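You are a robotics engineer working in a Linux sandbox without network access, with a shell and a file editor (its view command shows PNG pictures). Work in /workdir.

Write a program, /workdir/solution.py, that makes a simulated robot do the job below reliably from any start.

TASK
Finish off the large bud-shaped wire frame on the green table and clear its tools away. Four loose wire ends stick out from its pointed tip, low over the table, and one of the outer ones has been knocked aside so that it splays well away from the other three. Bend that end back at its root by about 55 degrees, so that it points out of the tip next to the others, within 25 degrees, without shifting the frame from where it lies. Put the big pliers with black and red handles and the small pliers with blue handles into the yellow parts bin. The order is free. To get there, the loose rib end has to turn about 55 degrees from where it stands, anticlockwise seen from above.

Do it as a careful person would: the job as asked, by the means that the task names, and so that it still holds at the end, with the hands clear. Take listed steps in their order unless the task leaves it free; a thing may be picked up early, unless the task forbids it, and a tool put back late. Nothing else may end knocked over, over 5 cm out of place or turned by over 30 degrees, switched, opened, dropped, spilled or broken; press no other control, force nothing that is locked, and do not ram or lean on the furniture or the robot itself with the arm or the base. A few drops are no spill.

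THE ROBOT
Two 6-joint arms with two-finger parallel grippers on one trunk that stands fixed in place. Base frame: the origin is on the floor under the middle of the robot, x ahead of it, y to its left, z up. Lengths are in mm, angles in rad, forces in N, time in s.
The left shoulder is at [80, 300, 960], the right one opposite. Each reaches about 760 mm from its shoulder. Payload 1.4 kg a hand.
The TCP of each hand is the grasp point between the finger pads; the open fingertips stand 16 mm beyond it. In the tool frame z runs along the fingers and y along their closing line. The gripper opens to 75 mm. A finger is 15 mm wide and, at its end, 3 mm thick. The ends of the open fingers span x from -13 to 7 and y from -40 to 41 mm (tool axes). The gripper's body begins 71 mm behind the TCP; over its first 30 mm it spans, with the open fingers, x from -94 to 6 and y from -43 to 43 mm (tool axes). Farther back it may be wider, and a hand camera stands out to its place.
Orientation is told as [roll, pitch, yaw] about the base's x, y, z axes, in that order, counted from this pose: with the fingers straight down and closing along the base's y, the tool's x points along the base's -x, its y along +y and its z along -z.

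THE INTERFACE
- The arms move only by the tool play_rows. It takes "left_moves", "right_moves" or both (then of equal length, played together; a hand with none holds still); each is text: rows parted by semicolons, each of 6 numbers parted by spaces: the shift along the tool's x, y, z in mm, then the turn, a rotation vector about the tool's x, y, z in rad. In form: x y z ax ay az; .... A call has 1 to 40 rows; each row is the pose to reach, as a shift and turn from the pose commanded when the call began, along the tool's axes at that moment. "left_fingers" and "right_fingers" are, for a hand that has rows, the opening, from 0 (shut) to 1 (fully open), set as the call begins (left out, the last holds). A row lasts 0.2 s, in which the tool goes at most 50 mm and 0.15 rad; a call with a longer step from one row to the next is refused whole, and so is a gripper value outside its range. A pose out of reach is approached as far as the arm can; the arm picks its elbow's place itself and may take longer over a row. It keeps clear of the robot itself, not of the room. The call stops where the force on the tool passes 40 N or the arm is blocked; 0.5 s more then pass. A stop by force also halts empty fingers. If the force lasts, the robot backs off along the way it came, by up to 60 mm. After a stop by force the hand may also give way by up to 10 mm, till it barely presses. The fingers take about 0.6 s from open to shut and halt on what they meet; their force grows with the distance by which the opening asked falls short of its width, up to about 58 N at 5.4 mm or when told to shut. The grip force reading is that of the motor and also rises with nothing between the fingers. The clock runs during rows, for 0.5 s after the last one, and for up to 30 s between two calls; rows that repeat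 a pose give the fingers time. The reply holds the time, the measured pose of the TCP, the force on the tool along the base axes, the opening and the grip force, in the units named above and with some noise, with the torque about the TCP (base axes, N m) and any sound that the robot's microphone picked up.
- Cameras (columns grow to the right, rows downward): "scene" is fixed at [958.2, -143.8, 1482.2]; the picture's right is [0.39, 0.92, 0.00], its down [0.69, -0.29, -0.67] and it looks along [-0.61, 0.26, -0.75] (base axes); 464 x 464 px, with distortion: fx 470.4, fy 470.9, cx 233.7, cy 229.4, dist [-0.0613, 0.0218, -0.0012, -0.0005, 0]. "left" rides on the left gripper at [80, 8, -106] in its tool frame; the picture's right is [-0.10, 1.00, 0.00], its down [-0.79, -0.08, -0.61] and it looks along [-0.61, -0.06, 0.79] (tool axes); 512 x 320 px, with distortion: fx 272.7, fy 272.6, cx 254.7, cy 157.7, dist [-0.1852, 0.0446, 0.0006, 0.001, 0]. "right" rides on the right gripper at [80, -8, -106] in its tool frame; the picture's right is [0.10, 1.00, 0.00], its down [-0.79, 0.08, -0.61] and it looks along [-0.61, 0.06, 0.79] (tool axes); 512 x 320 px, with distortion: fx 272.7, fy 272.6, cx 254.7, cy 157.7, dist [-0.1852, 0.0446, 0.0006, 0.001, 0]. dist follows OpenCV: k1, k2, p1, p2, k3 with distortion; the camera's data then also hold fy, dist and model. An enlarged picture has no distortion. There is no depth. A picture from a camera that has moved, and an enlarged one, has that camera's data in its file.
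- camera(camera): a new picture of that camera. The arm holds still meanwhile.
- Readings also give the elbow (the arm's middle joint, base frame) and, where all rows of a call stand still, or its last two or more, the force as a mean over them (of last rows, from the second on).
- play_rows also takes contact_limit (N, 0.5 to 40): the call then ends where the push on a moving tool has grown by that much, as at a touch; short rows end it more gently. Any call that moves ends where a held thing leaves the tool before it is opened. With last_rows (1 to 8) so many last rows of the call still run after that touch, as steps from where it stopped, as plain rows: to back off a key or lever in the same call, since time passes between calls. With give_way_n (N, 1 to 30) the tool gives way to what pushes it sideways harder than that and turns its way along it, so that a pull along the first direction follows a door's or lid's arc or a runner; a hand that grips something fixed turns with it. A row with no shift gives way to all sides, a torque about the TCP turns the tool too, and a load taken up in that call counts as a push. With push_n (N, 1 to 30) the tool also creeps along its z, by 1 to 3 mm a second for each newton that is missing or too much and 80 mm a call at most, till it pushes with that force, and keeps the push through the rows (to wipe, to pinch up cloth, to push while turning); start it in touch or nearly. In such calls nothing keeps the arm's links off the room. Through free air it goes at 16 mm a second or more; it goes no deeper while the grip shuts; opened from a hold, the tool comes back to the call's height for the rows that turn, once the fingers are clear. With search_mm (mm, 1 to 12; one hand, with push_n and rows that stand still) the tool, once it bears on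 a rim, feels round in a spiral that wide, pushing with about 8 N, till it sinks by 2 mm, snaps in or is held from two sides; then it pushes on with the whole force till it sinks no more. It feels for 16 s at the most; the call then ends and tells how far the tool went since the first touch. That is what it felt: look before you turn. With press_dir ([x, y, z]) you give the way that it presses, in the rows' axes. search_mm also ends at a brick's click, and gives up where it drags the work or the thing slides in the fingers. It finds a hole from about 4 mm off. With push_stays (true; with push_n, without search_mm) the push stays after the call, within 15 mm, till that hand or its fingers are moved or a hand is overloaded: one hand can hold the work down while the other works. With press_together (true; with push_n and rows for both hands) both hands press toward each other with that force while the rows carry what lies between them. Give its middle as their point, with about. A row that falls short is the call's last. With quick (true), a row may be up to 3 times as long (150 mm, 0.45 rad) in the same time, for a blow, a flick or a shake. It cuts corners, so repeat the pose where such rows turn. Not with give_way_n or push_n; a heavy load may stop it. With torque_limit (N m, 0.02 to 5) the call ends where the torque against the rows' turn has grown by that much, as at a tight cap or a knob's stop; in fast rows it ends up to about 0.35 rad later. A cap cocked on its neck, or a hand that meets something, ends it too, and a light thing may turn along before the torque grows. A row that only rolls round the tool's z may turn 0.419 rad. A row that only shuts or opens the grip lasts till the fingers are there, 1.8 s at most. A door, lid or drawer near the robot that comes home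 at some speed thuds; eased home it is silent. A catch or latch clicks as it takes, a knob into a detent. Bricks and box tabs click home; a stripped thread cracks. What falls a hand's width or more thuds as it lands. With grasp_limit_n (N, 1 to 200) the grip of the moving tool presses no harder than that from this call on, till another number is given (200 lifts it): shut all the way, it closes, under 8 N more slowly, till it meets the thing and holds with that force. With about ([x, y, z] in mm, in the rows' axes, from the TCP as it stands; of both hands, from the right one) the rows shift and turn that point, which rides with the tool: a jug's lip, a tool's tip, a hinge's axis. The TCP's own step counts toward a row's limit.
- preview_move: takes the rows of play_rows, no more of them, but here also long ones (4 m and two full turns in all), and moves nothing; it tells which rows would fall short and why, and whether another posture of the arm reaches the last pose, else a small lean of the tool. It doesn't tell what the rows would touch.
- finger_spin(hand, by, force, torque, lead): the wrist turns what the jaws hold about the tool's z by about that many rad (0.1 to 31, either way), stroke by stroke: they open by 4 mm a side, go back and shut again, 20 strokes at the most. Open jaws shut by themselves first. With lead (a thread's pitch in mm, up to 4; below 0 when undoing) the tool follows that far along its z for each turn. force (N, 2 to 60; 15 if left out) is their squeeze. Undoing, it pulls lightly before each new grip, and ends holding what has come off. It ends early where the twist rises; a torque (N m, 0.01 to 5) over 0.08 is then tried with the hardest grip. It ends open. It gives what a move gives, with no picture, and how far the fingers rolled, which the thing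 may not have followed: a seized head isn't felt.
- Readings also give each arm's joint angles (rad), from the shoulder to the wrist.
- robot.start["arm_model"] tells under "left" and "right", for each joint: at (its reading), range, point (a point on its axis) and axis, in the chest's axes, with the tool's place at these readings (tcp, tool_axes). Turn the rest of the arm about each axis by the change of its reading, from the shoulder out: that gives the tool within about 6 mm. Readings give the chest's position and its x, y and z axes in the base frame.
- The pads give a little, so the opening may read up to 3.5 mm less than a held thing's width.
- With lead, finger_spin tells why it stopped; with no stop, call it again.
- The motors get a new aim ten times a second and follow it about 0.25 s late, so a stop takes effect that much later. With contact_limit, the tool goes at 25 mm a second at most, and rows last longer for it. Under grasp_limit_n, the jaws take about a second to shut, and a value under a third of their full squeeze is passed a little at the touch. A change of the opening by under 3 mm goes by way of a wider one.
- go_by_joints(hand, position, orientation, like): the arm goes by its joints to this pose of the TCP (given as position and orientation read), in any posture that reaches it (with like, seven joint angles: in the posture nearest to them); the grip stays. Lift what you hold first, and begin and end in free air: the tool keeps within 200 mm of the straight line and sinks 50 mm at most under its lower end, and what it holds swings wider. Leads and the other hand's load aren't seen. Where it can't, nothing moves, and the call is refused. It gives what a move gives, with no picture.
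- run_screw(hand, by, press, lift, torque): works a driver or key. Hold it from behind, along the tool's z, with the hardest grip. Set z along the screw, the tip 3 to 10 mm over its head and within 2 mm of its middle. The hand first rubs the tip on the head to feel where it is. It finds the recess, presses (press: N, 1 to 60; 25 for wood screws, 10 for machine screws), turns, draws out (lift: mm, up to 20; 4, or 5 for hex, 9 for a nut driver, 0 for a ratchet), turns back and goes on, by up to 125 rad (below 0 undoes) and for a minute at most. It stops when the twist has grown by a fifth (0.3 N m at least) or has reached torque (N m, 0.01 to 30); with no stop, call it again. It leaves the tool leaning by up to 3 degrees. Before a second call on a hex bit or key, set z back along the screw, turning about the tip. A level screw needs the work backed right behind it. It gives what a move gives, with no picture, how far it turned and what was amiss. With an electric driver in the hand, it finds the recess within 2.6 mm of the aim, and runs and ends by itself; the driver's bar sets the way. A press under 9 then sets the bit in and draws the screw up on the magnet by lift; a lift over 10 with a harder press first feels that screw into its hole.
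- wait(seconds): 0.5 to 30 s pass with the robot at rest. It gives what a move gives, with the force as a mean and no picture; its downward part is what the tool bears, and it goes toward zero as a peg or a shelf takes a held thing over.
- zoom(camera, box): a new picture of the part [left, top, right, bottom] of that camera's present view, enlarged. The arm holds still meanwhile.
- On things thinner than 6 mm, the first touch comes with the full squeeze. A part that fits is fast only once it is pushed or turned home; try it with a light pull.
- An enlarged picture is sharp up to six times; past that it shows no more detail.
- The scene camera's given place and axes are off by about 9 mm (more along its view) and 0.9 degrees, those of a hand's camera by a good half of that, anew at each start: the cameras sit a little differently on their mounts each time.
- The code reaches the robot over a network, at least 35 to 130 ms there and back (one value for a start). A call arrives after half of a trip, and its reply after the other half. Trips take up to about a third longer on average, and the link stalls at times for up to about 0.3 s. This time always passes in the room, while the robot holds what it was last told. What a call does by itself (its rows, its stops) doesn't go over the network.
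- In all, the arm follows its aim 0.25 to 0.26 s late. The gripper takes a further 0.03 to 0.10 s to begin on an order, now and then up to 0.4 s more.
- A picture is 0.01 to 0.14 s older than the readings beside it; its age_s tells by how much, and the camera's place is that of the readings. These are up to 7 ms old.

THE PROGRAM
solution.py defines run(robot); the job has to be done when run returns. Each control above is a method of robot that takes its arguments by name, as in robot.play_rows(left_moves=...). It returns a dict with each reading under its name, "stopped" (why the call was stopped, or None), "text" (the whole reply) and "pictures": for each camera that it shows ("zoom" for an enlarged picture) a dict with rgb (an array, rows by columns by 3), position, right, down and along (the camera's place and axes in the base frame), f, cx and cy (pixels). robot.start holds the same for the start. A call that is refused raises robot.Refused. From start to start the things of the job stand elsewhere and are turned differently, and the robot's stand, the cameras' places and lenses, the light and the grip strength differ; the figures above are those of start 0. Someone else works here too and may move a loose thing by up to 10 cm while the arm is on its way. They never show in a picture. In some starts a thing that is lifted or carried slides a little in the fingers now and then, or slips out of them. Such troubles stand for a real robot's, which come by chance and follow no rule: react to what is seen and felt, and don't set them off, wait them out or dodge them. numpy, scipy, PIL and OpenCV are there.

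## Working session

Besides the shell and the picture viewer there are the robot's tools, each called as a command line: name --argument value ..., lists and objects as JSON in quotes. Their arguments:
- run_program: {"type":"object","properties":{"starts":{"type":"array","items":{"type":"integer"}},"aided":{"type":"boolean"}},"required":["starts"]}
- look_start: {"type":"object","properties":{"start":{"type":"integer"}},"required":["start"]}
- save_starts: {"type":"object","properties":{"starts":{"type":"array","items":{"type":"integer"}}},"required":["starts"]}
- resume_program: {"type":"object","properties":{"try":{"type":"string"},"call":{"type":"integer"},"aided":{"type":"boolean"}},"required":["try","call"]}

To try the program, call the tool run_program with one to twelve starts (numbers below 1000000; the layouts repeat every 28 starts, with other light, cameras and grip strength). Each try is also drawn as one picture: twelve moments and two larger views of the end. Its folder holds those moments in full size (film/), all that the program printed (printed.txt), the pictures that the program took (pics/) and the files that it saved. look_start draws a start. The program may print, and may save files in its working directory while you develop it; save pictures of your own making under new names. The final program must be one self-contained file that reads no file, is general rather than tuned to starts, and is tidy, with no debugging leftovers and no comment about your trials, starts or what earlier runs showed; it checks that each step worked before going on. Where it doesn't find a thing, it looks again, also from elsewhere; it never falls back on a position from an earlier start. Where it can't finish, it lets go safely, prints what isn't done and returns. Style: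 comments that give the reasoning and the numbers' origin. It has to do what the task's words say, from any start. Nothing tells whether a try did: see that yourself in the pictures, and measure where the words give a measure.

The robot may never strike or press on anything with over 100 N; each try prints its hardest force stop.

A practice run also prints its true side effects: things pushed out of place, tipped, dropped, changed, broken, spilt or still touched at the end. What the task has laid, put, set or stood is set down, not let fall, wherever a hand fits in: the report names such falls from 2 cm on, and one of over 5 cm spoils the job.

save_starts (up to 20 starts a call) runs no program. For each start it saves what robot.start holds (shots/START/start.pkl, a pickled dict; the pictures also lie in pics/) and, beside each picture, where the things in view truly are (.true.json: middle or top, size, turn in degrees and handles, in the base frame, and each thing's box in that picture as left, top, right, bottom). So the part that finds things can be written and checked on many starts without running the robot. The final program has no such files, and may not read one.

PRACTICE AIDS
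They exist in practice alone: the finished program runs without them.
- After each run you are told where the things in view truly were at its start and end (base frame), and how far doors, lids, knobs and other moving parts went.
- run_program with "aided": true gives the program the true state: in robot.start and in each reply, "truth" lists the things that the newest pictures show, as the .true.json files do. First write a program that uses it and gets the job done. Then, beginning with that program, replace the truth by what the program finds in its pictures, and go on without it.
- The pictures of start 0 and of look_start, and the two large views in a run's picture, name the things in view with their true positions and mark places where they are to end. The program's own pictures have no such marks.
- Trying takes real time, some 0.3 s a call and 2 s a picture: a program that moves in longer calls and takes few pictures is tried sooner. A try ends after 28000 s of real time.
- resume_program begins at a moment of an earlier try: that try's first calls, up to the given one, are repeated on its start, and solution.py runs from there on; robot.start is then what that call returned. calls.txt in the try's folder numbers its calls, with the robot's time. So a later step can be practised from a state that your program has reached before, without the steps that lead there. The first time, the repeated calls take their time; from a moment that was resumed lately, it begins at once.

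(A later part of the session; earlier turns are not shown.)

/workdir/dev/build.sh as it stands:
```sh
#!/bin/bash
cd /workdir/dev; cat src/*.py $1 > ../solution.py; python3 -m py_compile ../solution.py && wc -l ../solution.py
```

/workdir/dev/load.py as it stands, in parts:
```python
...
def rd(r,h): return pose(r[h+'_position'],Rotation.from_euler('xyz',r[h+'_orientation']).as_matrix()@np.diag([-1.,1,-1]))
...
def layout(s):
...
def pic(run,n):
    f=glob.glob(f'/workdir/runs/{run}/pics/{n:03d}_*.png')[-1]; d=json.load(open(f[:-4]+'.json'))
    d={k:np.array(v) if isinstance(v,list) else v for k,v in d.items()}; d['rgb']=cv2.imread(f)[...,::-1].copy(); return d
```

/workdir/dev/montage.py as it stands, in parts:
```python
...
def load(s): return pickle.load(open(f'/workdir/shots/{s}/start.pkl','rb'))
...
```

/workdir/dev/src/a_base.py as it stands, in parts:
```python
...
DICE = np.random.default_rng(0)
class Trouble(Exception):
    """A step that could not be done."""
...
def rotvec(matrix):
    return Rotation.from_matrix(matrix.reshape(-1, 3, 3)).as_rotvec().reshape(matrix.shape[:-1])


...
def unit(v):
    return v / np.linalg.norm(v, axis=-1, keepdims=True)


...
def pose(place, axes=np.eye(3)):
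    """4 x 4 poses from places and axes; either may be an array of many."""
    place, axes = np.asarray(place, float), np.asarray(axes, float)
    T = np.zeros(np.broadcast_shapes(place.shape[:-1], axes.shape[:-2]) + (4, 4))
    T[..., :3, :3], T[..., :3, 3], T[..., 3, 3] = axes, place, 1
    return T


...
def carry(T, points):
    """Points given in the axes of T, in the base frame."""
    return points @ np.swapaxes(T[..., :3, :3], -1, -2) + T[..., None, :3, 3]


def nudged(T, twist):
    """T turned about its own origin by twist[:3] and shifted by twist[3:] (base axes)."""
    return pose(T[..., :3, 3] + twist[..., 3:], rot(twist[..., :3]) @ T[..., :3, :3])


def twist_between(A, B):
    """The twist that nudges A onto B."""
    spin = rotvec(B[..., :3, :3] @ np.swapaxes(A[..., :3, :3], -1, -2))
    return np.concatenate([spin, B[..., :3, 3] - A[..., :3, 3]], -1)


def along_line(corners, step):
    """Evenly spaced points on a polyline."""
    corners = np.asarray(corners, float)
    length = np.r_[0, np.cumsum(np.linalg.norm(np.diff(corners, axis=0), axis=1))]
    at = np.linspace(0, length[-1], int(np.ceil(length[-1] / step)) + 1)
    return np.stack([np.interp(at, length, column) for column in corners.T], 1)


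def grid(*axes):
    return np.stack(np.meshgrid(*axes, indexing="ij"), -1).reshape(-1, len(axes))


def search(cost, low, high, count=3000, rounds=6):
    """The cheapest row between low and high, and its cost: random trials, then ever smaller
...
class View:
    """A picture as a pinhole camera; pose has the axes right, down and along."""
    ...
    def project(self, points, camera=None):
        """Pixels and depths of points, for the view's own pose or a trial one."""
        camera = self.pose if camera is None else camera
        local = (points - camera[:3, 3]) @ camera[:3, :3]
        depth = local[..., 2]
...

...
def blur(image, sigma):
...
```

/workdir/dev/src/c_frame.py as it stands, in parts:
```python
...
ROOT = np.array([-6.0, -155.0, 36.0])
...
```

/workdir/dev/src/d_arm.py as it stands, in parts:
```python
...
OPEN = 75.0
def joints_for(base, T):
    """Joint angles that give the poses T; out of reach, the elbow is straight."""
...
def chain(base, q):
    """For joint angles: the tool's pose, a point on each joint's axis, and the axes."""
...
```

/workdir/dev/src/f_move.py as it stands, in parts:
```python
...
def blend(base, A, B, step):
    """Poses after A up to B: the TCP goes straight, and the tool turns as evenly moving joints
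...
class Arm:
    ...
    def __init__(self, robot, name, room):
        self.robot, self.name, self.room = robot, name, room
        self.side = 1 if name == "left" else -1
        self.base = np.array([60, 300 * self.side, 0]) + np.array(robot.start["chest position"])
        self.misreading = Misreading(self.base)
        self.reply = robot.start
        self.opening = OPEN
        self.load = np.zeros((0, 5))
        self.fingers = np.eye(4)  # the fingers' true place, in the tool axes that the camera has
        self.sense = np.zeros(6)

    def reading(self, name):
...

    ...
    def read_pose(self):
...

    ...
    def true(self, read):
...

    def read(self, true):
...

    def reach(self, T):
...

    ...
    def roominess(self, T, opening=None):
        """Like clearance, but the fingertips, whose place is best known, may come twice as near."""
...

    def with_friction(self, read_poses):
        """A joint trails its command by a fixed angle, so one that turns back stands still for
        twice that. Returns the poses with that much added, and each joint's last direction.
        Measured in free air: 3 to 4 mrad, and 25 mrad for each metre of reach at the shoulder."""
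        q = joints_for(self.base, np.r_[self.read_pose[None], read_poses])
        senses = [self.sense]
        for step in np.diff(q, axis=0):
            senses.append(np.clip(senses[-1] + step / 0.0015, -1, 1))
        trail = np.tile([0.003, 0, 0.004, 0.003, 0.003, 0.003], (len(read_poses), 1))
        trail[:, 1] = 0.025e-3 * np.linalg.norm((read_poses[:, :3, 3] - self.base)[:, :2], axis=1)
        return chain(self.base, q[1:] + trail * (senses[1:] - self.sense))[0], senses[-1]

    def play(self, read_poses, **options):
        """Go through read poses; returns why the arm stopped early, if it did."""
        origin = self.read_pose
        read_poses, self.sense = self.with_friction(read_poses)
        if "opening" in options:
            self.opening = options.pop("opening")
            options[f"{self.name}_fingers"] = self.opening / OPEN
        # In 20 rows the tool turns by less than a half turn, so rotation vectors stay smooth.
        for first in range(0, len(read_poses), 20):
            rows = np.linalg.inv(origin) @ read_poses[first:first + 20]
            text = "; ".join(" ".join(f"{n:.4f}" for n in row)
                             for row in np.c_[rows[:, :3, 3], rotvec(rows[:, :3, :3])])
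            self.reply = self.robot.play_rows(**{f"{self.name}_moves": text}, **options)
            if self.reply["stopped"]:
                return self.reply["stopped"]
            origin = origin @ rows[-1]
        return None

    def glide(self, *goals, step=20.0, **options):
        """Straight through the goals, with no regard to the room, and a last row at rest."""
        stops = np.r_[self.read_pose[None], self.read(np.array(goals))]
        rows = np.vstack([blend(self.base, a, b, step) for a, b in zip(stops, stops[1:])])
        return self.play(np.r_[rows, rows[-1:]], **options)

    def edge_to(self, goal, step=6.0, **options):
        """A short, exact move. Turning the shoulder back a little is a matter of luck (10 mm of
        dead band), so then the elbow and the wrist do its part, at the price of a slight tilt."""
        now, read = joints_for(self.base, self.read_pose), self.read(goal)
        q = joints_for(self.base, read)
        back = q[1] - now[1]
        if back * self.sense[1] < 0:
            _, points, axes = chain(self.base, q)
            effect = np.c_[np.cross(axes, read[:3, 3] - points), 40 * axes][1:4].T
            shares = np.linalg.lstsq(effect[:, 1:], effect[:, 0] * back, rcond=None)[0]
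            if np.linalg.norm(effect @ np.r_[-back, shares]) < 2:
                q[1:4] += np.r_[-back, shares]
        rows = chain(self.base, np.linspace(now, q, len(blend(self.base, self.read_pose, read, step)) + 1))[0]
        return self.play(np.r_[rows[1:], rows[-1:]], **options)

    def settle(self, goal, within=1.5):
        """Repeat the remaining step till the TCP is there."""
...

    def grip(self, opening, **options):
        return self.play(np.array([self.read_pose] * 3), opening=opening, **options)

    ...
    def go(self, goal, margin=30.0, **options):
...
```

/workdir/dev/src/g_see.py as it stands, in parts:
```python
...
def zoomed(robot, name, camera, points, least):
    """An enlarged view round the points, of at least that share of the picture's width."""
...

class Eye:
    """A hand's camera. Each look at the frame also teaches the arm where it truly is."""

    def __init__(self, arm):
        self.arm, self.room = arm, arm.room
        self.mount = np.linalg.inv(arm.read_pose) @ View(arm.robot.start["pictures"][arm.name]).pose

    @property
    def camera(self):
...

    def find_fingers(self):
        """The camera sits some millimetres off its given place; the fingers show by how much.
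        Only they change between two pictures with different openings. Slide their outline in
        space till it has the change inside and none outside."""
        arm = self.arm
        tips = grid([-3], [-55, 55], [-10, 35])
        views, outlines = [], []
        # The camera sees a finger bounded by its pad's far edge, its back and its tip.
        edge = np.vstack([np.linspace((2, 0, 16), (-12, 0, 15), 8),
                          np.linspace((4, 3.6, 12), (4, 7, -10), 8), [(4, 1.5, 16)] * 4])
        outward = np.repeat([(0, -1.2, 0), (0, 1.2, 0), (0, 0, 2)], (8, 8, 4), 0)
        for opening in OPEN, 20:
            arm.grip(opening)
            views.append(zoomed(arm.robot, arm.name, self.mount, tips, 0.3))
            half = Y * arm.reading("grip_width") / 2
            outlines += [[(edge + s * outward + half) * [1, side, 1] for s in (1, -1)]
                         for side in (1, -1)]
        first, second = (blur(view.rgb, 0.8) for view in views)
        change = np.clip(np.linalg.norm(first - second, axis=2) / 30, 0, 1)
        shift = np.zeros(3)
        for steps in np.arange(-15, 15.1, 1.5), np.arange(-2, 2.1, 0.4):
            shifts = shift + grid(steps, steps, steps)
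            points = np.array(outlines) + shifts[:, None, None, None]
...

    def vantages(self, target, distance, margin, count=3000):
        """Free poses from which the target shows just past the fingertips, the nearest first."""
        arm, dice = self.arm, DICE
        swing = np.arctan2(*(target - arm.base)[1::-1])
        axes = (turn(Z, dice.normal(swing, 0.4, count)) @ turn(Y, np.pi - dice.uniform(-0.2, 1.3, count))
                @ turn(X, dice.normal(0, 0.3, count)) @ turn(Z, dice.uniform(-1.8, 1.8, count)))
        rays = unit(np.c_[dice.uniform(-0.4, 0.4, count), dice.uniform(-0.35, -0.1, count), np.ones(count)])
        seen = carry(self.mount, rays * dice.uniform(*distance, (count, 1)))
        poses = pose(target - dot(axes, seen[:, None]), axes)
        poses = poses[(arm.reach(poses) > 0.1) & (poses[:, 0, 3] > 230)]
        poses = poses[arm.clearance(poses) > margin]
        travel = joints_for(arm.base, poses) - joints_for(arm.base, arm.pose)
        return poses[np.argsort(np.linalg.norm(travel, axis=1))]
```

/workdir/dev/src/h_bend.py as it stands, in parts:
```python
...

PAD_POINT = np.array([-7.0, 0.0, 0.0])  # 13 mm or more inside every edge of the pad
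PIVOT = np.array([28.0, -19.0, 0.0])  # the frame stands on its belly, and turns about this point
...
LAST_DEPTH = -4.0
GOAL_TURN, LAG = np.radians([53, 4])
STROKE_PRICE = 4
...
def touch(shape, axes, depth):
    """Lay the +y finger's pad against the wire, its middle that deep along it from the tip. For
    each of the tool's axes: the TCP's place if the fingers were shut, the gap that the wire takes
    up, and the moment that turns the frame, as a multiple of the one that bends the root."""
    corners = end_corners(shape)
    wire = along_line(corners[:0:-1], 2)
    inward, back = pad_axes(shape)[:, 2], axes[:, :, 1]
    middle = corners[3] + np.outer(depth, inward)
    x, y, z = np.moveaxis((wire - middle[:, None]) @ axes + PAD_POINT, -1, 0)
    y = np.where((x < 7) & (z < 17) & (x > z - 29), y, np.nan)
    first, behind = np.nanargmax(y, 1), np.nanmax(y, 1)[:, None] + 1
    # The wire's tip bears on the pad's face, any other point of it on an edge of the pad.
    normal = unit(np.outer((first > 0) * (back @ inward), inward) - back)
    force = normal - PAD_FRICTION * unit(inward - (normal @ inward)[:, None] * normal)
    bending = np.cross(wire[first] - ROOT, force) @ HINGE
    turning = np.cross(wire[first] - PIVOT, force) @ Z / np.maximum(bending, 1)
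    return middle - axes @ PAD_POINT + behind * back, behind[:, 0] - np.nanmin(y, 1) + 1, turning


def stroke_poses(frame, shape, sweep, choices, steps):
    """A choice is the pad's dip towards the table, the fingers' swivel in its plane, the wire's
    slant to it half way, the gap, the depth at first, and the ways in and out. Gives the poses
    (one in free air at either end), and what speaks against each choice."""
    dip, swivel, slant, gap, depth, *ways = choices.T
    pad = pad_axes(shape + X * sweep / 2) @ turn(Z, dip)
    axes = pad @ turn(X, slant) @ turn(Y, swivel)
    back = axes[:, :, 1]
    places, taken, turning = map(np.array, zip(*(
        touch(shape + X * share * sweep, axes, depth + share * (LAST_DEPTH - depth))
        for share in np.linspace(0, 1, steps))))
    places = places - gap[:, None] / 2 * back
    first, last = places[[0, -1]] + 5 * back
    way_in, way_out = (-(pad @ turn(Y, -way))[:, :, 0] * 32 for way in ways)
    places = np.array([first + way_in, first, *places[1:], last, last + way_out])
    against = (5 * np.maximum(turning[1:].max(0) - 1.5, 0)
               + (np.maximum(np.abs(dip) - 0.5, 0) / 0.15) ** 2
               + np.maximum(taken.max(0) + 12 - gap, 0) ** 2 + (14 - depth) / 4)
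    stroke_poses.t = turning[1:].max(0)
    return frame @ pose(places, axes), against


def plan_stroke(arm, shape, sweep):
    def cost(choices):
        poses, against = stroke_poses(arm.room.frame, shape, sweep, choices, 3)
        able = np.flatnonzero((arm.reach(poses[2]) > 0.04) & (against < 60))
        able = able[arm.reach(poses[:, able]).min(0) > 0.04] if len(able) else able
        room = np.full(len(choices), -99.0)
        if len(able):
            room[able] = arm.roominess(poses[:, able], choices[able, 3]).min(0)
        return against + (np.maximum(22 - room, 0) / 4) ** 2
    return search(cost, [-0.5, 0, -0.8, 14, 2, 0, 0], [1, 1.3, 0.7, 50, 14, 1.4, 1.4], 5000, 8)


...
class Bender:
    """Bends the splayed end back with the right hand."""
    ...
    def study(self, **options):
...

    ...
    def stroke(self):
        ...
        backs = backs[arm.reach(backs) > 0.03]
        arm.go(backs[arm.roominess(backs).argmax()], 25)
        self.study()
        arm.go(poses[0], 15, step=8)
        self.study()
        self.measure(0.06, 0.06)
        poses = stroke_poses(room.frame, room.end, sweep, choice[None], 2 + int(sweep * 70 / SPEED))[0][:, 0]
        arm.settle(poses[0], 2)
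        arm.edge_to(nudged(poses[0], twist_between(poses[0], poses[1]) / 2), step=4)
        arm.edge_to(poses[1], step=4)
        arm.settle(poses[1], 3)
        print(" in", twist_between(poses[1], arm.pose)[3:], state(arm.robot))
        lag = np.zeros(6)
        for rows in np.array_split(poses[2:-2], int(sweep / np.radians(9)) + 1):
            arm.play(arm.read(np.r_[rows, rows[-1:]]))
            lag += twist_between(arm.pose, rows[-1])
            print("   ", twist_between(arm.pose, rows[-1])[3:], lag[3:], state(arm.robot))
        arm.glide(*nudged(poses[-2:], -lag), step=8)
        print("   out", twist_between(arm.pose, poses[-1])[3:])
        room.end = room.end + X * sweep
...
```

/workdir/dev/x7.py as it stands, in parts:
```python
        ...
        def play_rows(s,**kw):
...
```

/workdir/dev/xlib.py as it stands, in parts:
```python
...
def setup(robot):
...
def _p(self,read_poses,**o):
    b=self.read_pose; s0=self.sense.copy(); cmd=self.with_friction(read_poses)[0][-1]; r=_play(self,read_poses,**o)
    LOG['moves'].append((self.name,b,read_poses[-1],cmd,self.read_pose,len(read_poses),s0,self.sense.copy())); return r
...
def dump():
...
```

View /workdir/viz/a.png

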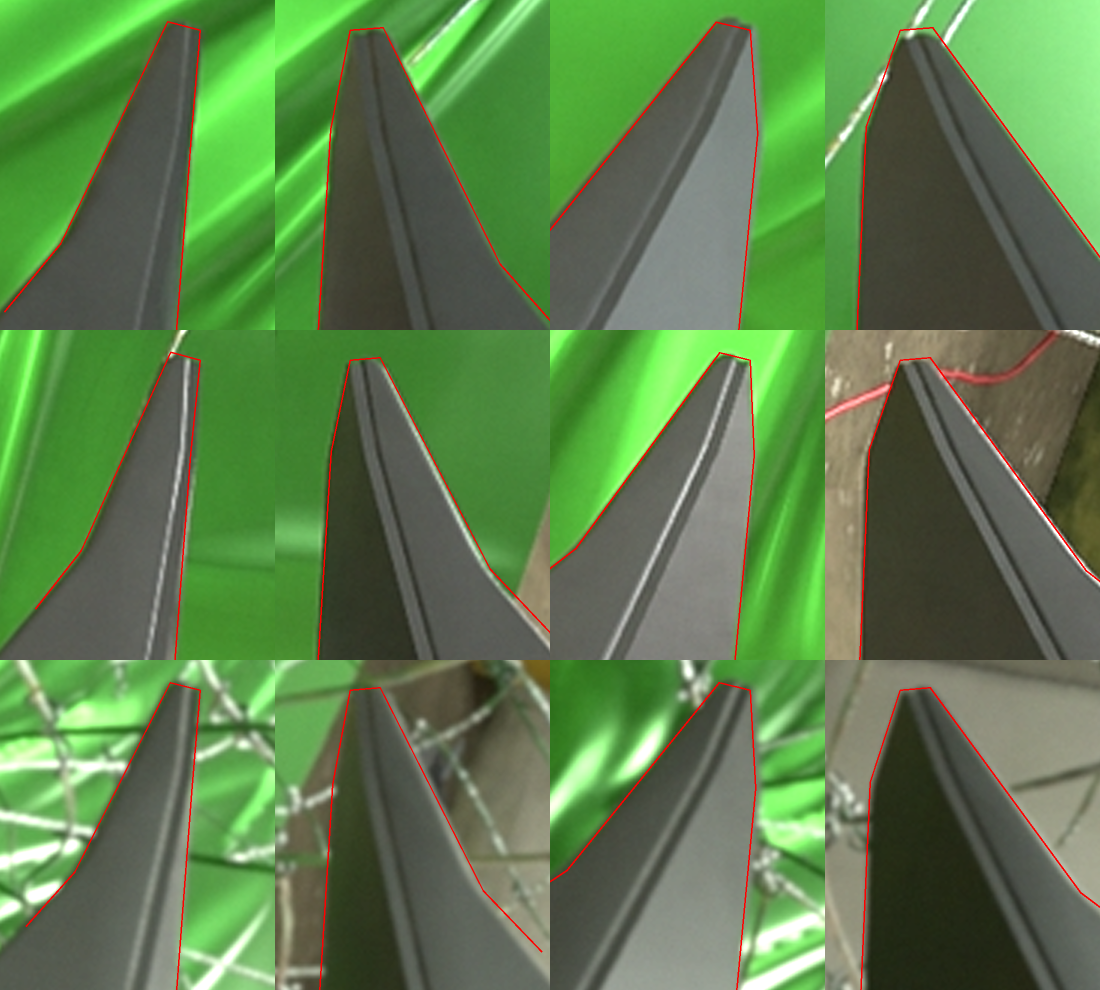

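```bash
cd /workdir/dev; python3 - <<'E'
import re
p='src/g_see.py'; s=open(p).read()
a=s.index('    def find_fingers'); b=s.index('    def vantages')
s=s[:a]+'''    def find_fingers(self):
        """The camera sits some millimetres off its given place; the fingers show by how much."""
        arm, shots = self.arm, []
        for opening in (OPEN, 20) if arm.opening > 50 else (20, OPEN):
            if opening != arm.opening:
                arm.grip(opening)
            view = zoomed(arm.robot, arm.name, self.mount, grid([-3], [-55, 55], [-10, 35]), 0.3)
            shots.append((view, arm.reading("grip_width")))
        shift, share = fit_fingers(shots, self.mount)
        print("fingers", shift, round(share, 2))
        if share > 0.45:
            arm.fingers = pose(shift)
        return share > 0.45

'''+s[b:]
a=s.index('class Eye')
s=s[:a]+'''def fit_fingers(shots, mount):
    """The shift of the fingers that lays their outline on edges in pictures at several openings,
    and the share of it that does."""
    # Traced in pictures: the pad's far edge, the tip, and the finger's back.
    outline = along_line([(-20, 0, 3.3), (-6, 0, 16.3), (3.6, 0, 16), (4, 2.5, 16), (2.8, 8, -10),
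                          (4.6, 10.5, -19)], 2)
    fingers = []
    for view, opening in shots:
        # The root of the brightness makes an edge in the shade count as much as a lit one.
        slopes = np.gradient(np.sqrt(blur(view.rgb, 1.2) + 5), axis=(1, 0))
        for side in 1, -1:
            points = (outline + Y * opening / 2) * [1, side, 1]
            ways = unit(np.gradient(view.project(points, mount)[0], axis=0))
            fingers.append((view, points, ways, slopes))

    def cost(shifts):
        shares = []
        for view, points, ways, slopes in fingers:
            pixels = view.project(points + shifts[:, None], mount)[0].astype(np.float32)
            du, dv = (cv2.remap(slope, pixels, None, cv2.INTER_LINEAR) for slope in slopes)
            shares.append(np.tanh(np.linalg.norm(du * ways[:, 1:] - dv * ways[:, :1], axis=-1)))
        return -np.mean(shares, (0, 2))
    shift, least = search(cost, [-16] * 3, [16] * 3, 25000, 10)
    return shift, -least


'''+s[a:]
open(p,'w').write(s)
E
cat > t_fg2.py <<'E'
exec(open('/workdir/dev/load.py').read())
st=pickle.load(open('/workdir/shots/0/start.pkl','rb'))
mount=np.linalg.inv(rd(st,'right'))@View(st['pictures']['right']).pose
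for run in sorted(glob.glob('/workdir/runs/01[3-7]*')):
    run=run.split('/')[-1]; vs=[]
    for f in sorted(glob.glob(f'/workdir/runs/{run}/pics/*zoom*.json')):
        d=json.load(open(f))
        if 570<d['f']<590: vs.append(View(pic(run,int(f.split('/')[-1][:3]))))
    for k in range(0,len(vs)-1,2):
        print(run,*fit_fingers([(vs[k],75),(vs[k+1],20)],mount))
E
python3 t_fg2.py
```

```text
013_start13 [14.82  5.67 15.99] 0.24471496943427376
013_start13 [15.73 15.45 15.93] 0.33814756821611097
013_start4 [ 3.57  1.97 -7.99] 0.7907693111614409
013_start4 [ 3.68  1.98 -7.74] 0.7929974954633371
013_start6 [-2.13  6.21  3.35] 0.651428455041301
013_start6 [15.65  1.    9.53] 0.22819301429363267
014_start13 [15.05  5.84 15.74] 0.2501094450402362
014_start13 [ 9.01 15.88  8.37] 0.3338543201719617
014_start4 [ 3.5   1.95 -8.01] 0.7908397935502351
014_start4 [ 3.62  1.99 -7.57] 0.7989467338951791
014_start6 [-2.17  6.23  3.42] 0.6557379906642055
014_start6 [15.57  2.14  1.92] 0.23228408135189277
015_start13 [16.    5.27 13.94] 0.24266532987996883
015_start13 [16.   15.36 15.8 ] 0.3291054401164781
015_start19 [ 6.16 -0.15 -6.31] 0.797494671793624
015_start19 [ 6.12 -0.15 -6.55] 0.7531752283642963
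015_start4 [ 3.49  1.95 -7.98] 0.7888280721953952
015_start4 [ 3.68  1.96 -7.62] 0.787045223872379
015_start8 [15.31 12.69 14.91] 0.27215336704363446
015_start8 [ 9.03 10.89 15.86] 0.37429406631022105
015_start8 [2.04 1.94 5.46] 0.7579467057469861
016_start4 [15.72 16.   13.39] 0.23877624469597972
016_start6 [-2.11  6.25  3.34] 0.7318741453635416
017_start4 [15.61 15.89 13.65] 0.24534324732848764
017_start6 [-2.23  6.17  3.09] 0.7279328030887754
017_start6 [15.9 10.  16. ] 0.2913119085304962
```

```bash
cd /workdir; python3 - <<'E'
import json
for f in('scene',):
    d=json.load(open(f'shots/0/pics/000_{f}.true.json'))
    for t in d['things']:
        if 'loose' not in t['name']: print(t)
    print({k:v for k,v in d.items() if k!='things'})
E
cd dev; cat > t_tab.py <<'E'
exec(open('/workdir/dev/load.py').read())
for s in range(28):
    r,T,C=layout(s); o='%2d C%s '%(s,C.astype(int).tolist())
    for n in('parts bin','combination pliers','small blue pliers'):
        o+=' | '+(str([int(x) for x in T[n]['centre'][:2]]+[int(T[n]['yaw'])]) if n in T else '?')
    print(o)
E
python3 t_tab.py; ls /workdir/runs
```

```text
{'name': 'combination pliers', 'centre': [385.0, 214.0, 728.0], 'size': [210.0, 48.0, 19.0], 'yaw': -71.0, 'tilt': 0, 'foot_top_z': [719.0, 738.0], 'box': [256, 206, 318, 263]}
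{'name': 'scrap tray', 'top': [395.0, -140.0, 724.0], 'size': [136.0, 221.0], 'yaw': -180.0}
{'name': 'small blue pliers', 'centre': [426.0, 388.0, 727.0], 'size': [168.0, 39.0, 15.0], 'yaw': -159.0, 'tilt': 0, 'foot_top_z': [719.0, 734.0], 'box': [334, 205, 403, 244]}
{'name': 'pliers handle', 'centre': [404.0, 236.0, 728.0], 'moves': 'turns', 'axis': [0.0, 0.0, -1.0], 'pivot': [410.0, 169.0, 728.0], 'now': 1.0, 'shut_open': [0.0, 32.0], 'box': [254, 215, 332, 262]}
{'name': 'pliers handle', 'centre': [444.0, 368.0, 726.0], 'moves': 'turns', 'axis': [0.0, 0.0, -1.0], 'pivot': [391.0, 366.0, 727.0], 'now': 6.0, 'shut_open': [0.0, 32.0], 'box': [337, 203, 390, 254]}
{'name': 'parts bin', 'centre': [395.0, -140.0, 782.0], 'size': [150.0, 235.0, 125.0], 'yaw': -180.0, 'tilt': 0, 'foot_top_z': [720.0, 845.0], 'handles': [[395.0, -26.0, 785.0]], 'box': [44, 205, 195, 340]}
{'name': 'thick wooden mandrel', 'centre': [485.0, 480.0, 780.0], 'size': [40.0, 40.0, 120.0], 'yaw': -180.0, 'tilt': 0, 'foot_top_z': [720.0, 840.0], 'box': [408, 186, 444, 238]}
{'name': 'upright wire end tip', 'centre': [636.0, 513.0, 879.0], 'moves': 'turns', 'axis': [-0.97, -0.23, 0.0], 'pivot': [636.0, 514.0, 865.0], 'now': -0.0, 'shut_open': [0.0, 178.0]}
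{'name': 'large wire frame', 'centre': [681.0, 84.0, 870.0], 'size': [439.0, 385.0, 301.0], 'yaw': -180.0, 'tilt': 0, 'foot_top_z': [719.0, 1020.0], 'box': [175, 203, 458, 470]}
{'name': 'small started wire frame', 'centre': [615.0, 600.0, 770.0], 'size': [174.0, 173.0, 102.0], 'yaw': 180.0, 'tilt': 0, 'foot_top_z': [720.0, 821.0], 'box': [468, 223, 474, 262]}
{'time_s': 0.0}
 0 C[681, 84]  | [395, -140, -180] | [385, 214, -71] | [426, 388, -159]
 1 C[736, 84]  | [418, -160, 1] | [411, 172, -104] | [505, 388, -165]
 2 C[706, 134]  | [399, -89, 0] | [413, 221, -84] | [472, 410, 142]
 3 C[688, 34]  | [402, -190, -180] | [364, 62, 47] | [425, 388, -89]
 4 C[656, 136]  | [370, -88, -180] | [318, 185, -86] | [319, 415, 83]
 5 C[680, 34]  | [394, -190, -180] | [410, 141, -94] | [403, 369, -98]
 6 C[744, 84]  | [458, -140, -180] | [385, 107, -99] | [389, 392, 52]
 7 C[732, 126]  | [420, -114, -180] | [426, 145, -97] | [385, 395, 88]
 8 C[606, 111]  | [320, -113, -180] | [299, 142, -90] | [322, 445, -106]
 9 C[656, 246]  | [415, -88, 119] | [369, 302, -83] | [481, 553, -24]
10 C[683, 34]  | [397, -190, -180] | [400, 96, -112] | [479, 296, 170]
11 C[706, 184]  | [420, -39, -180] | [428, 262, -102] | [404, 520, 120]
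12 C[684, 84]  | [364, -142, -3] | [353, 158, -78] | [480, 360, -155]
13 C[578, 84]  | [292, -140, -180] | [277, 156, -100] | [329, 348, -150]
14 C[687, 84]  | [401, -140, -180] | [335, 115, 89] | [383, 382, -157]
15 C[732, 96]  | [447, -140, -180] | [375, 140, -80] | [408, 408, -137]
16 C[606, 49]  | [320, -174, 180] | [319, 85, 94] | [315, 364, 100]
17 C[706, 60]  | [420, -163, -180] | [405, 148, -81] | [370, 375, 93]
18 C[685, 34]  | [399, -190, -180] | [344, 138, -100] | [374, 347, 161]
19 C[656, 110]  | [370, -114, -180] | [321, 156, 79] | [349, 410, 23]
20 C[656, 64]  | [408, -221, -89] | [311, 52, 94] | [369, 375, 12]
21 C[606, 131]  | [320, -93, -180] | [291, 208, -106] | [476, 375, 178]
22 C[648, 150]  | [370, -80, -180] | [381, 218, -92] | [464, 425, -142]
23 C[666, 144]  | [370, -87, -180] | [332, 183, -102] | [378, 396, -1]
24 C[742, 34]  | [456, -190, -180] | [459, 153, -106] | [400, 420, -151]
25 C[606, 60]  | [320, -164, -180] | [280, 185, -94] | [412, 323, 163]
26 C[724, 84]  | [438, -140, -180] | [425, 113, -91] | [422, 469, -126]
27 C[638, 134]  | [352, -90, -180] | [355, 196, -112] | [373, 463, -3]
004_start0
005_start0
006_start0
006_start1
006_start11
006_start14
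006_start16
006_start19
006_start25
006_start27
006_start3
006_start4
007_start11
007_start4
008_start13
009_start13
009_start6
010_start13
011_start13
012_start13
012_start4
013_start13
013_start4
013_start6
014_start13
014_start4
014_start6
015_start13
015_start19
015_start4
015_start8
016_start4
016_start6
017_start4
017_start6
018_start4
018_start6
018_start9
```

```bash
cd /workdir/dev; python3 - <<'E'
p='src/f_move.py'; s=open(p).read()
a=s.index('    def with_friction'); b=s.index('    def grip(')
s=s[:a]+'''    def play(self, read_poses, **options):
        """Go through read poses; returns why the arm stopped early, if it did.

        Friction makes a joint trail its command by a fixed angle, so one that turns back stands
        still for twice that. The commands lead by as much. Measured in free air: 3 to 7 mrad,
        and at the shoulder 25 mrad for each metre of reach."""
        q = joints_for(self.base, np.r_[self.read_pose[None], read_poses])
        band = np.array([3, 0, 7, 5, 6, 5]) / 1000
        band[1] = 0.025e-3 * np.linalg.norm((read_poses[-1, :3, 3] - self.base)[:2])
        leads = [self.lead]
        for step in np.diff(q, axis=0):
            leads.append(np.clip(leads[-1] + band * step / 0.002, -band, band))
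        commands = chain(self.base, q + leads)[0]
        if "opening" in options:
            self.opening = options.pop("opening")
            options[f"{self.name}_fingers"] = self.opening / OPEN
        # In 20 rows the tool turns by less than a half turn, so rotation vectors stay smooth.
        for first in range(0, len(read_poses), 20):
            rows = np.linalg.inv(commands[first]) @ commands[first + 1:first + 21]
            text = "; ".join(" ".join(f"{n:.4f}" for n in row)
                             for row in np.c_[rows[:, :3, 3], rotvec(rows[:, :3, :3])])
            self.reply = self.robot.play_rows(**{f"{self.name}_moves": text}, **options)
            if self.reply["stopped"]:
                self.lead = np.zeros(6)
                return self.reply["stopped"]
        ahead = q[-1] + leads[-1] - joints_for(self.base, self.read_pose)
        self.lead = np.clip(ahead, -band, band)
        return None

    def glide(self, *goals, step=20.0, **options):
        """Straight through the goals, with no regard to the room, and a last row at rest."""
        stops = np.r_[self.read_pose[None], self.read(np.array(goals))]
        rows = np.vstack([blend(self.base, a, b, step) for a, b in zip(stops, stops[1:])])
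        return self.play(np.r_[rows, rows[-1:]], **options)

    def settle(self, goal, within=2.0):
        """Repeat the remaining step till the TCP is there."""
        for _ in range(4):
            if np.linalg.norm((self.pose - goal)[:3, 3]) < within or self.glide(goal, step=5):
                return

'''+s[b:]
s=s.replace("self.sense = np.zeros(6)","self.lead = np.zeros(6)  # by how much each joint's command is ahead of it")
open(p,'w').write(s)
p='xlib.py'; s=open(p).read()
s=s.replace("s0=self.sense.copy(); cmd=self.with_friction(read_poses)[0][-1];","s0=self.lead.copy(); cmd=read_poses[-1];").replace("self.sense.copy()","self.lead.copy()")
open(p,'w').write(s)
E
cat > x8.py <<'E'

def run(robot):
    try:
        room,L,arm,T,C=setup(robot); eye=Eye(arm)
        arm.glide(pose([330,-300,960],arm.pose[:3,:3]))
        B=Bender(eye); room.end=np.zeros(3)
        target = carry(room.frame, ROOT + [-25, -25, 15])[0]
        arm.go(eye.vantages(target, (380, 450), 50)[0], 50); B.study(); eye.find_fingers()
        arm.grip(20); room.end=None
        choice,_=plan_stroke(arm,np.radians([20,0,0]),0.4)
        P=stroke_poses(room.frame,np.radians([20,0,0]),0.4,choice[None],3)[0][0,0]; room.end=np.zeros(3)
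        for off in([0,-70,50],[-40,-70,70]):
            G=nudged(P,np.r_[0,0,0,off])
            while arm.reach(G)<0.08: G[0,3]-=3
            arm.go(G,25); at=np.zeros(3); E=[];E2=[]
            for k in range(16):
                step=unit(DICE.normal(size=3)-at/10)*DICE.choice([3,8,16,30]); at+=step; g=nudged(G,np.r_[0,0,0,at])
                if arm.reach(g)<0.02: continue
                arm.glide(g,step=6); E.append((arm.pose-g)[:3,3]); arm.settle(g); E2.append((arm.pose-g)[:3,3])
            print('elbow',joints_for(arm.base,arm.read_pose)[2],'err',np.linalg.norm(E,axis=1).round(),'settled',np.linalg.norm(E2,axis=1).round())
    finally: dump()
E
./build.sh "xlib.py x8.py"
```

```text
1125 ../solution.py
```

run_program --starts '[4,6]' --aided true

```text
start 4: the program ran to its end; ended at 116 s after 79 calls; force stops 0; side effects: none; picture: runs/019_start4/film.png
truly, at the start (base frame, mm): combination pliers middle [318.0, 185.0, 728.0], turned -86.0 degrees; scrap tray top [370.0, -88.0, 724.0], turned -180.0 degrees; small blue pliers middle [319.0, 415.0, 727.0], turned 83.0 degrees; pliers handle middle [343.0, 201.0, 728.0], turned to 1.0 degrees (shut 0.0, open 32.0); pliers handle middle [293.0, 408.0, 726.0], turned to 6.0 degrees (shut 0.0, open 32.0); parts bin middle [370.0, -88.0, 782.0], turned -180.0 degrees; thick wooden mandrel middle [460.0, 532.0, 780.0], turned -180.0 degrees; large wire frame middle [656.0, 136.0, 870.0], turned -180.0 degrees; upright wire end tip middle [611.0, 565.0, 879.0], turned to -0.0 degrees (shut 0.0, open 178.0); upright wire end middle middle [610.0, 567.0, 851.0], turned to -0.0 degrees (shut 0.0, open 178.0); loose rib end tip middle [597.0, -37.0, 782.0], turned to -0.0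 degrees (shut 0.0, open 178.0); small started wire frame middle [590.0, 652.0, 770.0], turned 180.0 degrees; red lamp cord middle [98.0, -549.0, 1093.0]; long hooked wire end middle middle [817.0, 169.0, 955.0], turned to 0.0 degrees (shut 0.0, open 178.0); long hooked wire end tip middle [817.0, 167.0, 963.0], turned to 0.0 degrees (shut 0.0, open 178.0)
truly, at the end (base frame, mm): combination pliers middle [318.0, 185.0, 728.0], turned -86.0 degrees; small blue pliers middle [319.0, 415.0, 727.0], turned 83.0 degrees; loose rib end tip middle [597.0, -37.0, 782.0], turned to -0.0 degrees (shut 0.0, open 178.0); loose rib end tip middle [657.0, -108.0, 752.0], turned to -0.0 degrees (shut 0.0, open 178.0); loose rib end tip middle [692.0, -115.0, 777.0], turned to -0.0 degrees (shut 0.0, open 178.0); loose rib end middle middle [622.0, -28.0, 770.0], turned to -0.0 degrees (shut 0.0, open 178.0); loose rib end middle middle [659.0, -71.0, 756.0], turned to -0.0 degrees (shut 0.0, open 178.0); loose rib end middle middle [684.0, -73.0, 771.0], turned to -0.0 degrees (shut 0.0, open 178.0); loose rib end middle [662.0, -41.0, 759.0], turned to -0.0 degrees (shut 0.0, open 178.0); loose rib end middle [676.0, -39.0, 766.0], turned to -0.0 degrees (shut 0.0, open 178.0); loose rib end tip middle [717.0, -90.0, 760.0], turned to -0.0 degrees (shut 0.0, open 178.0); loose rib end middle middle [704.0, -58.0, 761.0], turned to 0.0 degrees (shut 0.0, open 178.0); pliers handle middle [343.0, 201.0, 728.0], turned to 1.0 degrees (shut 0.0, open 32.0); loose rib end middle [694.0, -34.0, 761.0], turned to -0.0 degrees (shut 0.0, open 178.0); pliers handle middle [293.0, 408.0, 726.0], turned to 6.0 degrees (shut 0.0, open 32.0); parts bin middle [370.0, -88.0, 782.0], turned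 -180.0 degrees
truly, parts that move: pliers handle turns from 0 (shut) to 32 (open) degrees: 1 at the start, 1 to 1 on the way, 1 at the end; pliers handle turns from 0 (shut) to 32 (open) degrees: 6 at the start, 6 to 6 on the way, 6 at the end; upright wire end tip turns from 0 (shut) to 178 (open) degrees: -0 at the start, -0 to -0 on the way, -0 at the end; upright wire end middle turns from 0 (shut) to 178 (open) degrees: -0 at the start, -0 to -0 on the way, -0 at the end; loose rib end tip turns from 0 (shut) to 178 (open) degrees: -0 at the start, -0 to -0 on the way, -0 at the end; long hooked wire end middle turns from 0 (shut) to 178 (open) degrees: 0 at the start, 0 to 0 on the way, 0 at the end; long hooked wire end tip turns from 0 (shut) to 178 (open) degrees: 0 at the start, 0 to 0 on the way, 0 at the end; straight wire end middle turns from 0 (shut) to 178 (open) degrees: -0 at the start, -0 to -0 on the way, -0 at the end
scene share 0.36
frame [659.1 131. ] off [ 3.1 -5. ] 0.2
reg 0.47 [ -2.3   0.1   1.6  12.2  -8.4 -10. ]
fingers [ 4.6  3.5 -7.6] 0.79
elbow 0.6406081108959008 err [2. 2. 2. 2. 5. 3. 7. 6. 3. 2. 2. 4. 1. 3.] settled [2. 2. 1. 1. 1. 2. 1. 2. 2. 2. 1. 1. 1. 1.]
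elbow 1.0546948485613334 err [2. 4. 4. 2. 4. 3. 2. 3. 2. 1. 3. 1. 0. 3. 2. 2.] settled [2. 1. 1. 2. 2. 1. 2. 1. 1. 1. 1. 1. 0. 1. 1. 1.]

start 6: the program ran to its end; ended at 96 s after 63 calls; force stops 0; side effects: none; picture: runs/019_start6/film.png
truly, at the start (base frame, mm): combination pliers middle [385.0, 107.0, 728.0], turned -99.0 degrees; scrap tray top [458.0, -140.0, 724.0], turned -180.0 degrees; small blue pliers middle [389.0, 392.0, 727.0], turned 52.0 degrees; pliers handle middle [363.0, 400.0, 726.0], turned to 6.0 degrees (shut 0.0, open 32.0); parts bin middle [458.0, -140.0, 782.0], turned -180.0 degrees; pliers handle middle [412.0, 117.0, 728.0], turned to 1.0 degrees (shut 0.0, open 32.0); thick wooden mandrel middle [548.0, 480.0, 780.0], turned -180.0 degrees; upright wire end middle [594.0, 580.0, 827.0], turned to -0.0 degrees (shut 0.0, open 178.0); upright wire end tip middle [699.0, 513.0, 879.0], turned to -0.0 degrees (shut 0.0, open 178.0); red lamp cord middle [148.0, -549.0, 1093.0]; large wire frame middle [744.0, 84.0, 870.0], turned -180.0 degrees; small started wire frame middle [678.0, 600.0, 770.0], turned 180.0 degrees
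truly, at the end (base frame, mm): combination pliers middle [385.0, 107.0, 728.0], turned -99.0 degrees; scrap tray top [458.0, -140.0, 724.0], turned -180.0 degrees; small blue pliers middle [389.0, 392.0, 727.0], turned 52.0 degrees; loose rib end tip middle [685.0, -89.0, 782.0], turned to -0.0 degrees (shut 0.0, open 178.0); loose rib end tip middle [745.0, -160.0, 752.0], turned to -0.0 degrees (shut 0.0, open 178.0); loose rib end tip middle [780.0, -167.0, 777.0], turned to -0.0 degrees (shut 0.0, open 178.0); loose rib end middle middle [747.0, -123.0, 756.0], turned to -0.0 degrees (shut 0.0, open 178.0); loose rib end middle middle [710.0, -80.0, 770.0], turned to -0.0 degrees (shut 0.0, open 178.0); loose rib end middle middle [772.0, -125.0, 771.0], turned to -0.0 degrees (shut 0.0, open 178.0); loose rib end middle [750.0, -93.0, 759.0], turned to -0.0 degrees (shut 0.0, open 178.0); loose rib end middle [764.0, -91.0, 766.0], turned to -0.0 degrees (shut 0.0, open 178.0); loose rib end tip middle [805.0, -142.0, 760.0], turned to -0.0 degrees (shut 0.0, open 178.0); loose rib end middle middle [792.0, -110.0, 761.0], turned to 0.0 degrees (shut 0.0, open 178.0); loose rib end middle [782.0, -86.0, 761.0], turned to -0.0 degrees (shut 0.0, open 178.0); pliers handle middle [363.0, 400.0, 726.0], turned to 6.0 degrees (shut 0.0, open 32.0); pliers handle middle [412.0, 117.0, 728.0], turned to 1.0 degrees (shut 0.0, open 32.0)
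truly, parts that move: pliers handle turns from 0 (shut) to 32 (open) degrees: 6 at the start, 6 to 6 on the way, 6 at the end; pliers handle turns from 0 (shut) to 32 (open) degrees: 1 at the start, 1 to 1 on the way, 1 at the end; upright wire end turns from 0 (shut) to 178 (open) degrees: -0 at the start, -0 to -0 on the way, -0 at the end; upright wire end tip turns from 0 (shut) to 178 (open) degrees: -0 at the start, -0 to -0 on the way, -0 at the end; straight wire end tip turns from 0 (shut) to 178 (open) degrees: -0 at the start, -0 to -0 on the way, -0 at the end; straight wire end middle turns from 0 (shut) to 178 (open) degrees: -0 at the start, -0 to -0 on the way, -0 at the end; raised wire end middle turns from 0 (shut) to 178 (open) degrees: 0 at the start, 0 to 0 on the way, 0 at the end; raised wire end tip turns from 0 (shut) to 178 (open) degrees: -0 at the start, -0 to -0 on the way, -0 at the end
scene share 0.36
frame [762.1  93.4] off [18.1  9.4] 0.4
reg 0.45 [-3.2 -1.8 -1.  17.8 11.5 -3. ]
fingers [-0.9  6.6  3. ] 0.71
elbow 0.5243524282533896 err [0. 2. 2. 2. 4. 4. 1. 2. 3. 1. 3.] settled [0. 2. 1. 1. 1. 1. 1. 1. 1. 1. 2.]
elbow 0.9343224337192513 err [4. 2. 2. 1. 4. 3. 1. 1. 3. 2. 2. 1. 1. 2. 1. 3.] settled [1. 2. 2. 1. 2. 2. 1. 1. 1. 2. 2. 1. 1. 2. 1. 1.]
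```

```bash
cd /workdir/dev; python3 - <<'E'
p='src/h_bend.py'; s=open(p).read()
s=s.replace("# 13 mm or more inside","# 11 mm or more inside").replace("GOAL_TURN, LAG = np.radians([53, 4])","GOAL_TURN, LAG = np.radians([55, 5])")
s=s.replace("(x < 7) & (z < 17) & (x > z - 29)","(x < 6) & (z < 17) & (x > z - 24)")
s=s.replace('''    first, last = places[[0, -1]] + 5 * back
''','''    spare = gap - taken.max(0)
    first, last = places[[0, -1]] + np.clip(spare / 2, 0, 10)[:, None] * back
''')
s=s.replace("+ np.maximum(taken.max(0) + 12 - gap, 0) ** 2 + (14 - depth) / 4)","+ (np.maximum(20 - spare, 0) / 3.5) ** 2 + (14 - depth) / 4)")
s=s.replace('''        room = np.full(len(choices), -99.0)
        if len(able):
            room[able] = arm.roominess(poses[:, able], choices[able, 3]).min(0)
        return against + (np.maximum(22 - room, 0) / 4) ** 2
''','''        room = np.full(len(choices), -99.0)
        if len(able):
            room[able] = arm.roominess(poses[:, able], choices[able, 3]).min(0)
            against[able] += 8 * np.maximum(0.3 - arm.reach(poses[:, able]).min(0), 0)
        return against + (np.maximum(22 - room, 0) / 4) ** 2
''')
s=s.replace('''        arm.edge_to(nudged(poses[0], twist_between(poses[0], poses[1]) / 2), step=4)
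        arm.edge_to(poses[1], step=4)
        arm.settle(poses[1], 3)
''','''        print(" reach", arm.reach(poses).min().round(2), "room", arm.roominess(poses).min())
        arm.settle(nudged(poses[0], twist_between(poses[0], poses[1]) / 3), 2)
        arm.glide(poses[1], step=4)
''')
s=s.replace('''        eye.find_fingers()
''','''        if not eye.find_fingers():
            raise Trouble("no fingers")
''')
open(p,'w').write(s)
E
./build.sh "xlib.py x6.py"; cat t_pt.py
```

```text
1115 ../solution.py
from t_lim import *
for s in (13,4,0,3,6,24,26,15,17,11,9,20):
    arm,r,C=mk(s); t=time.time()
    print('%2d'%s,*[plan_stroke(arm,np.radians([a,0,0]),np.radians(b-a))[3] for a,b in((0,15),(0,28),(15,35),(28,52))],'%.1f'%(time.time()-t),sep=' | ')
```

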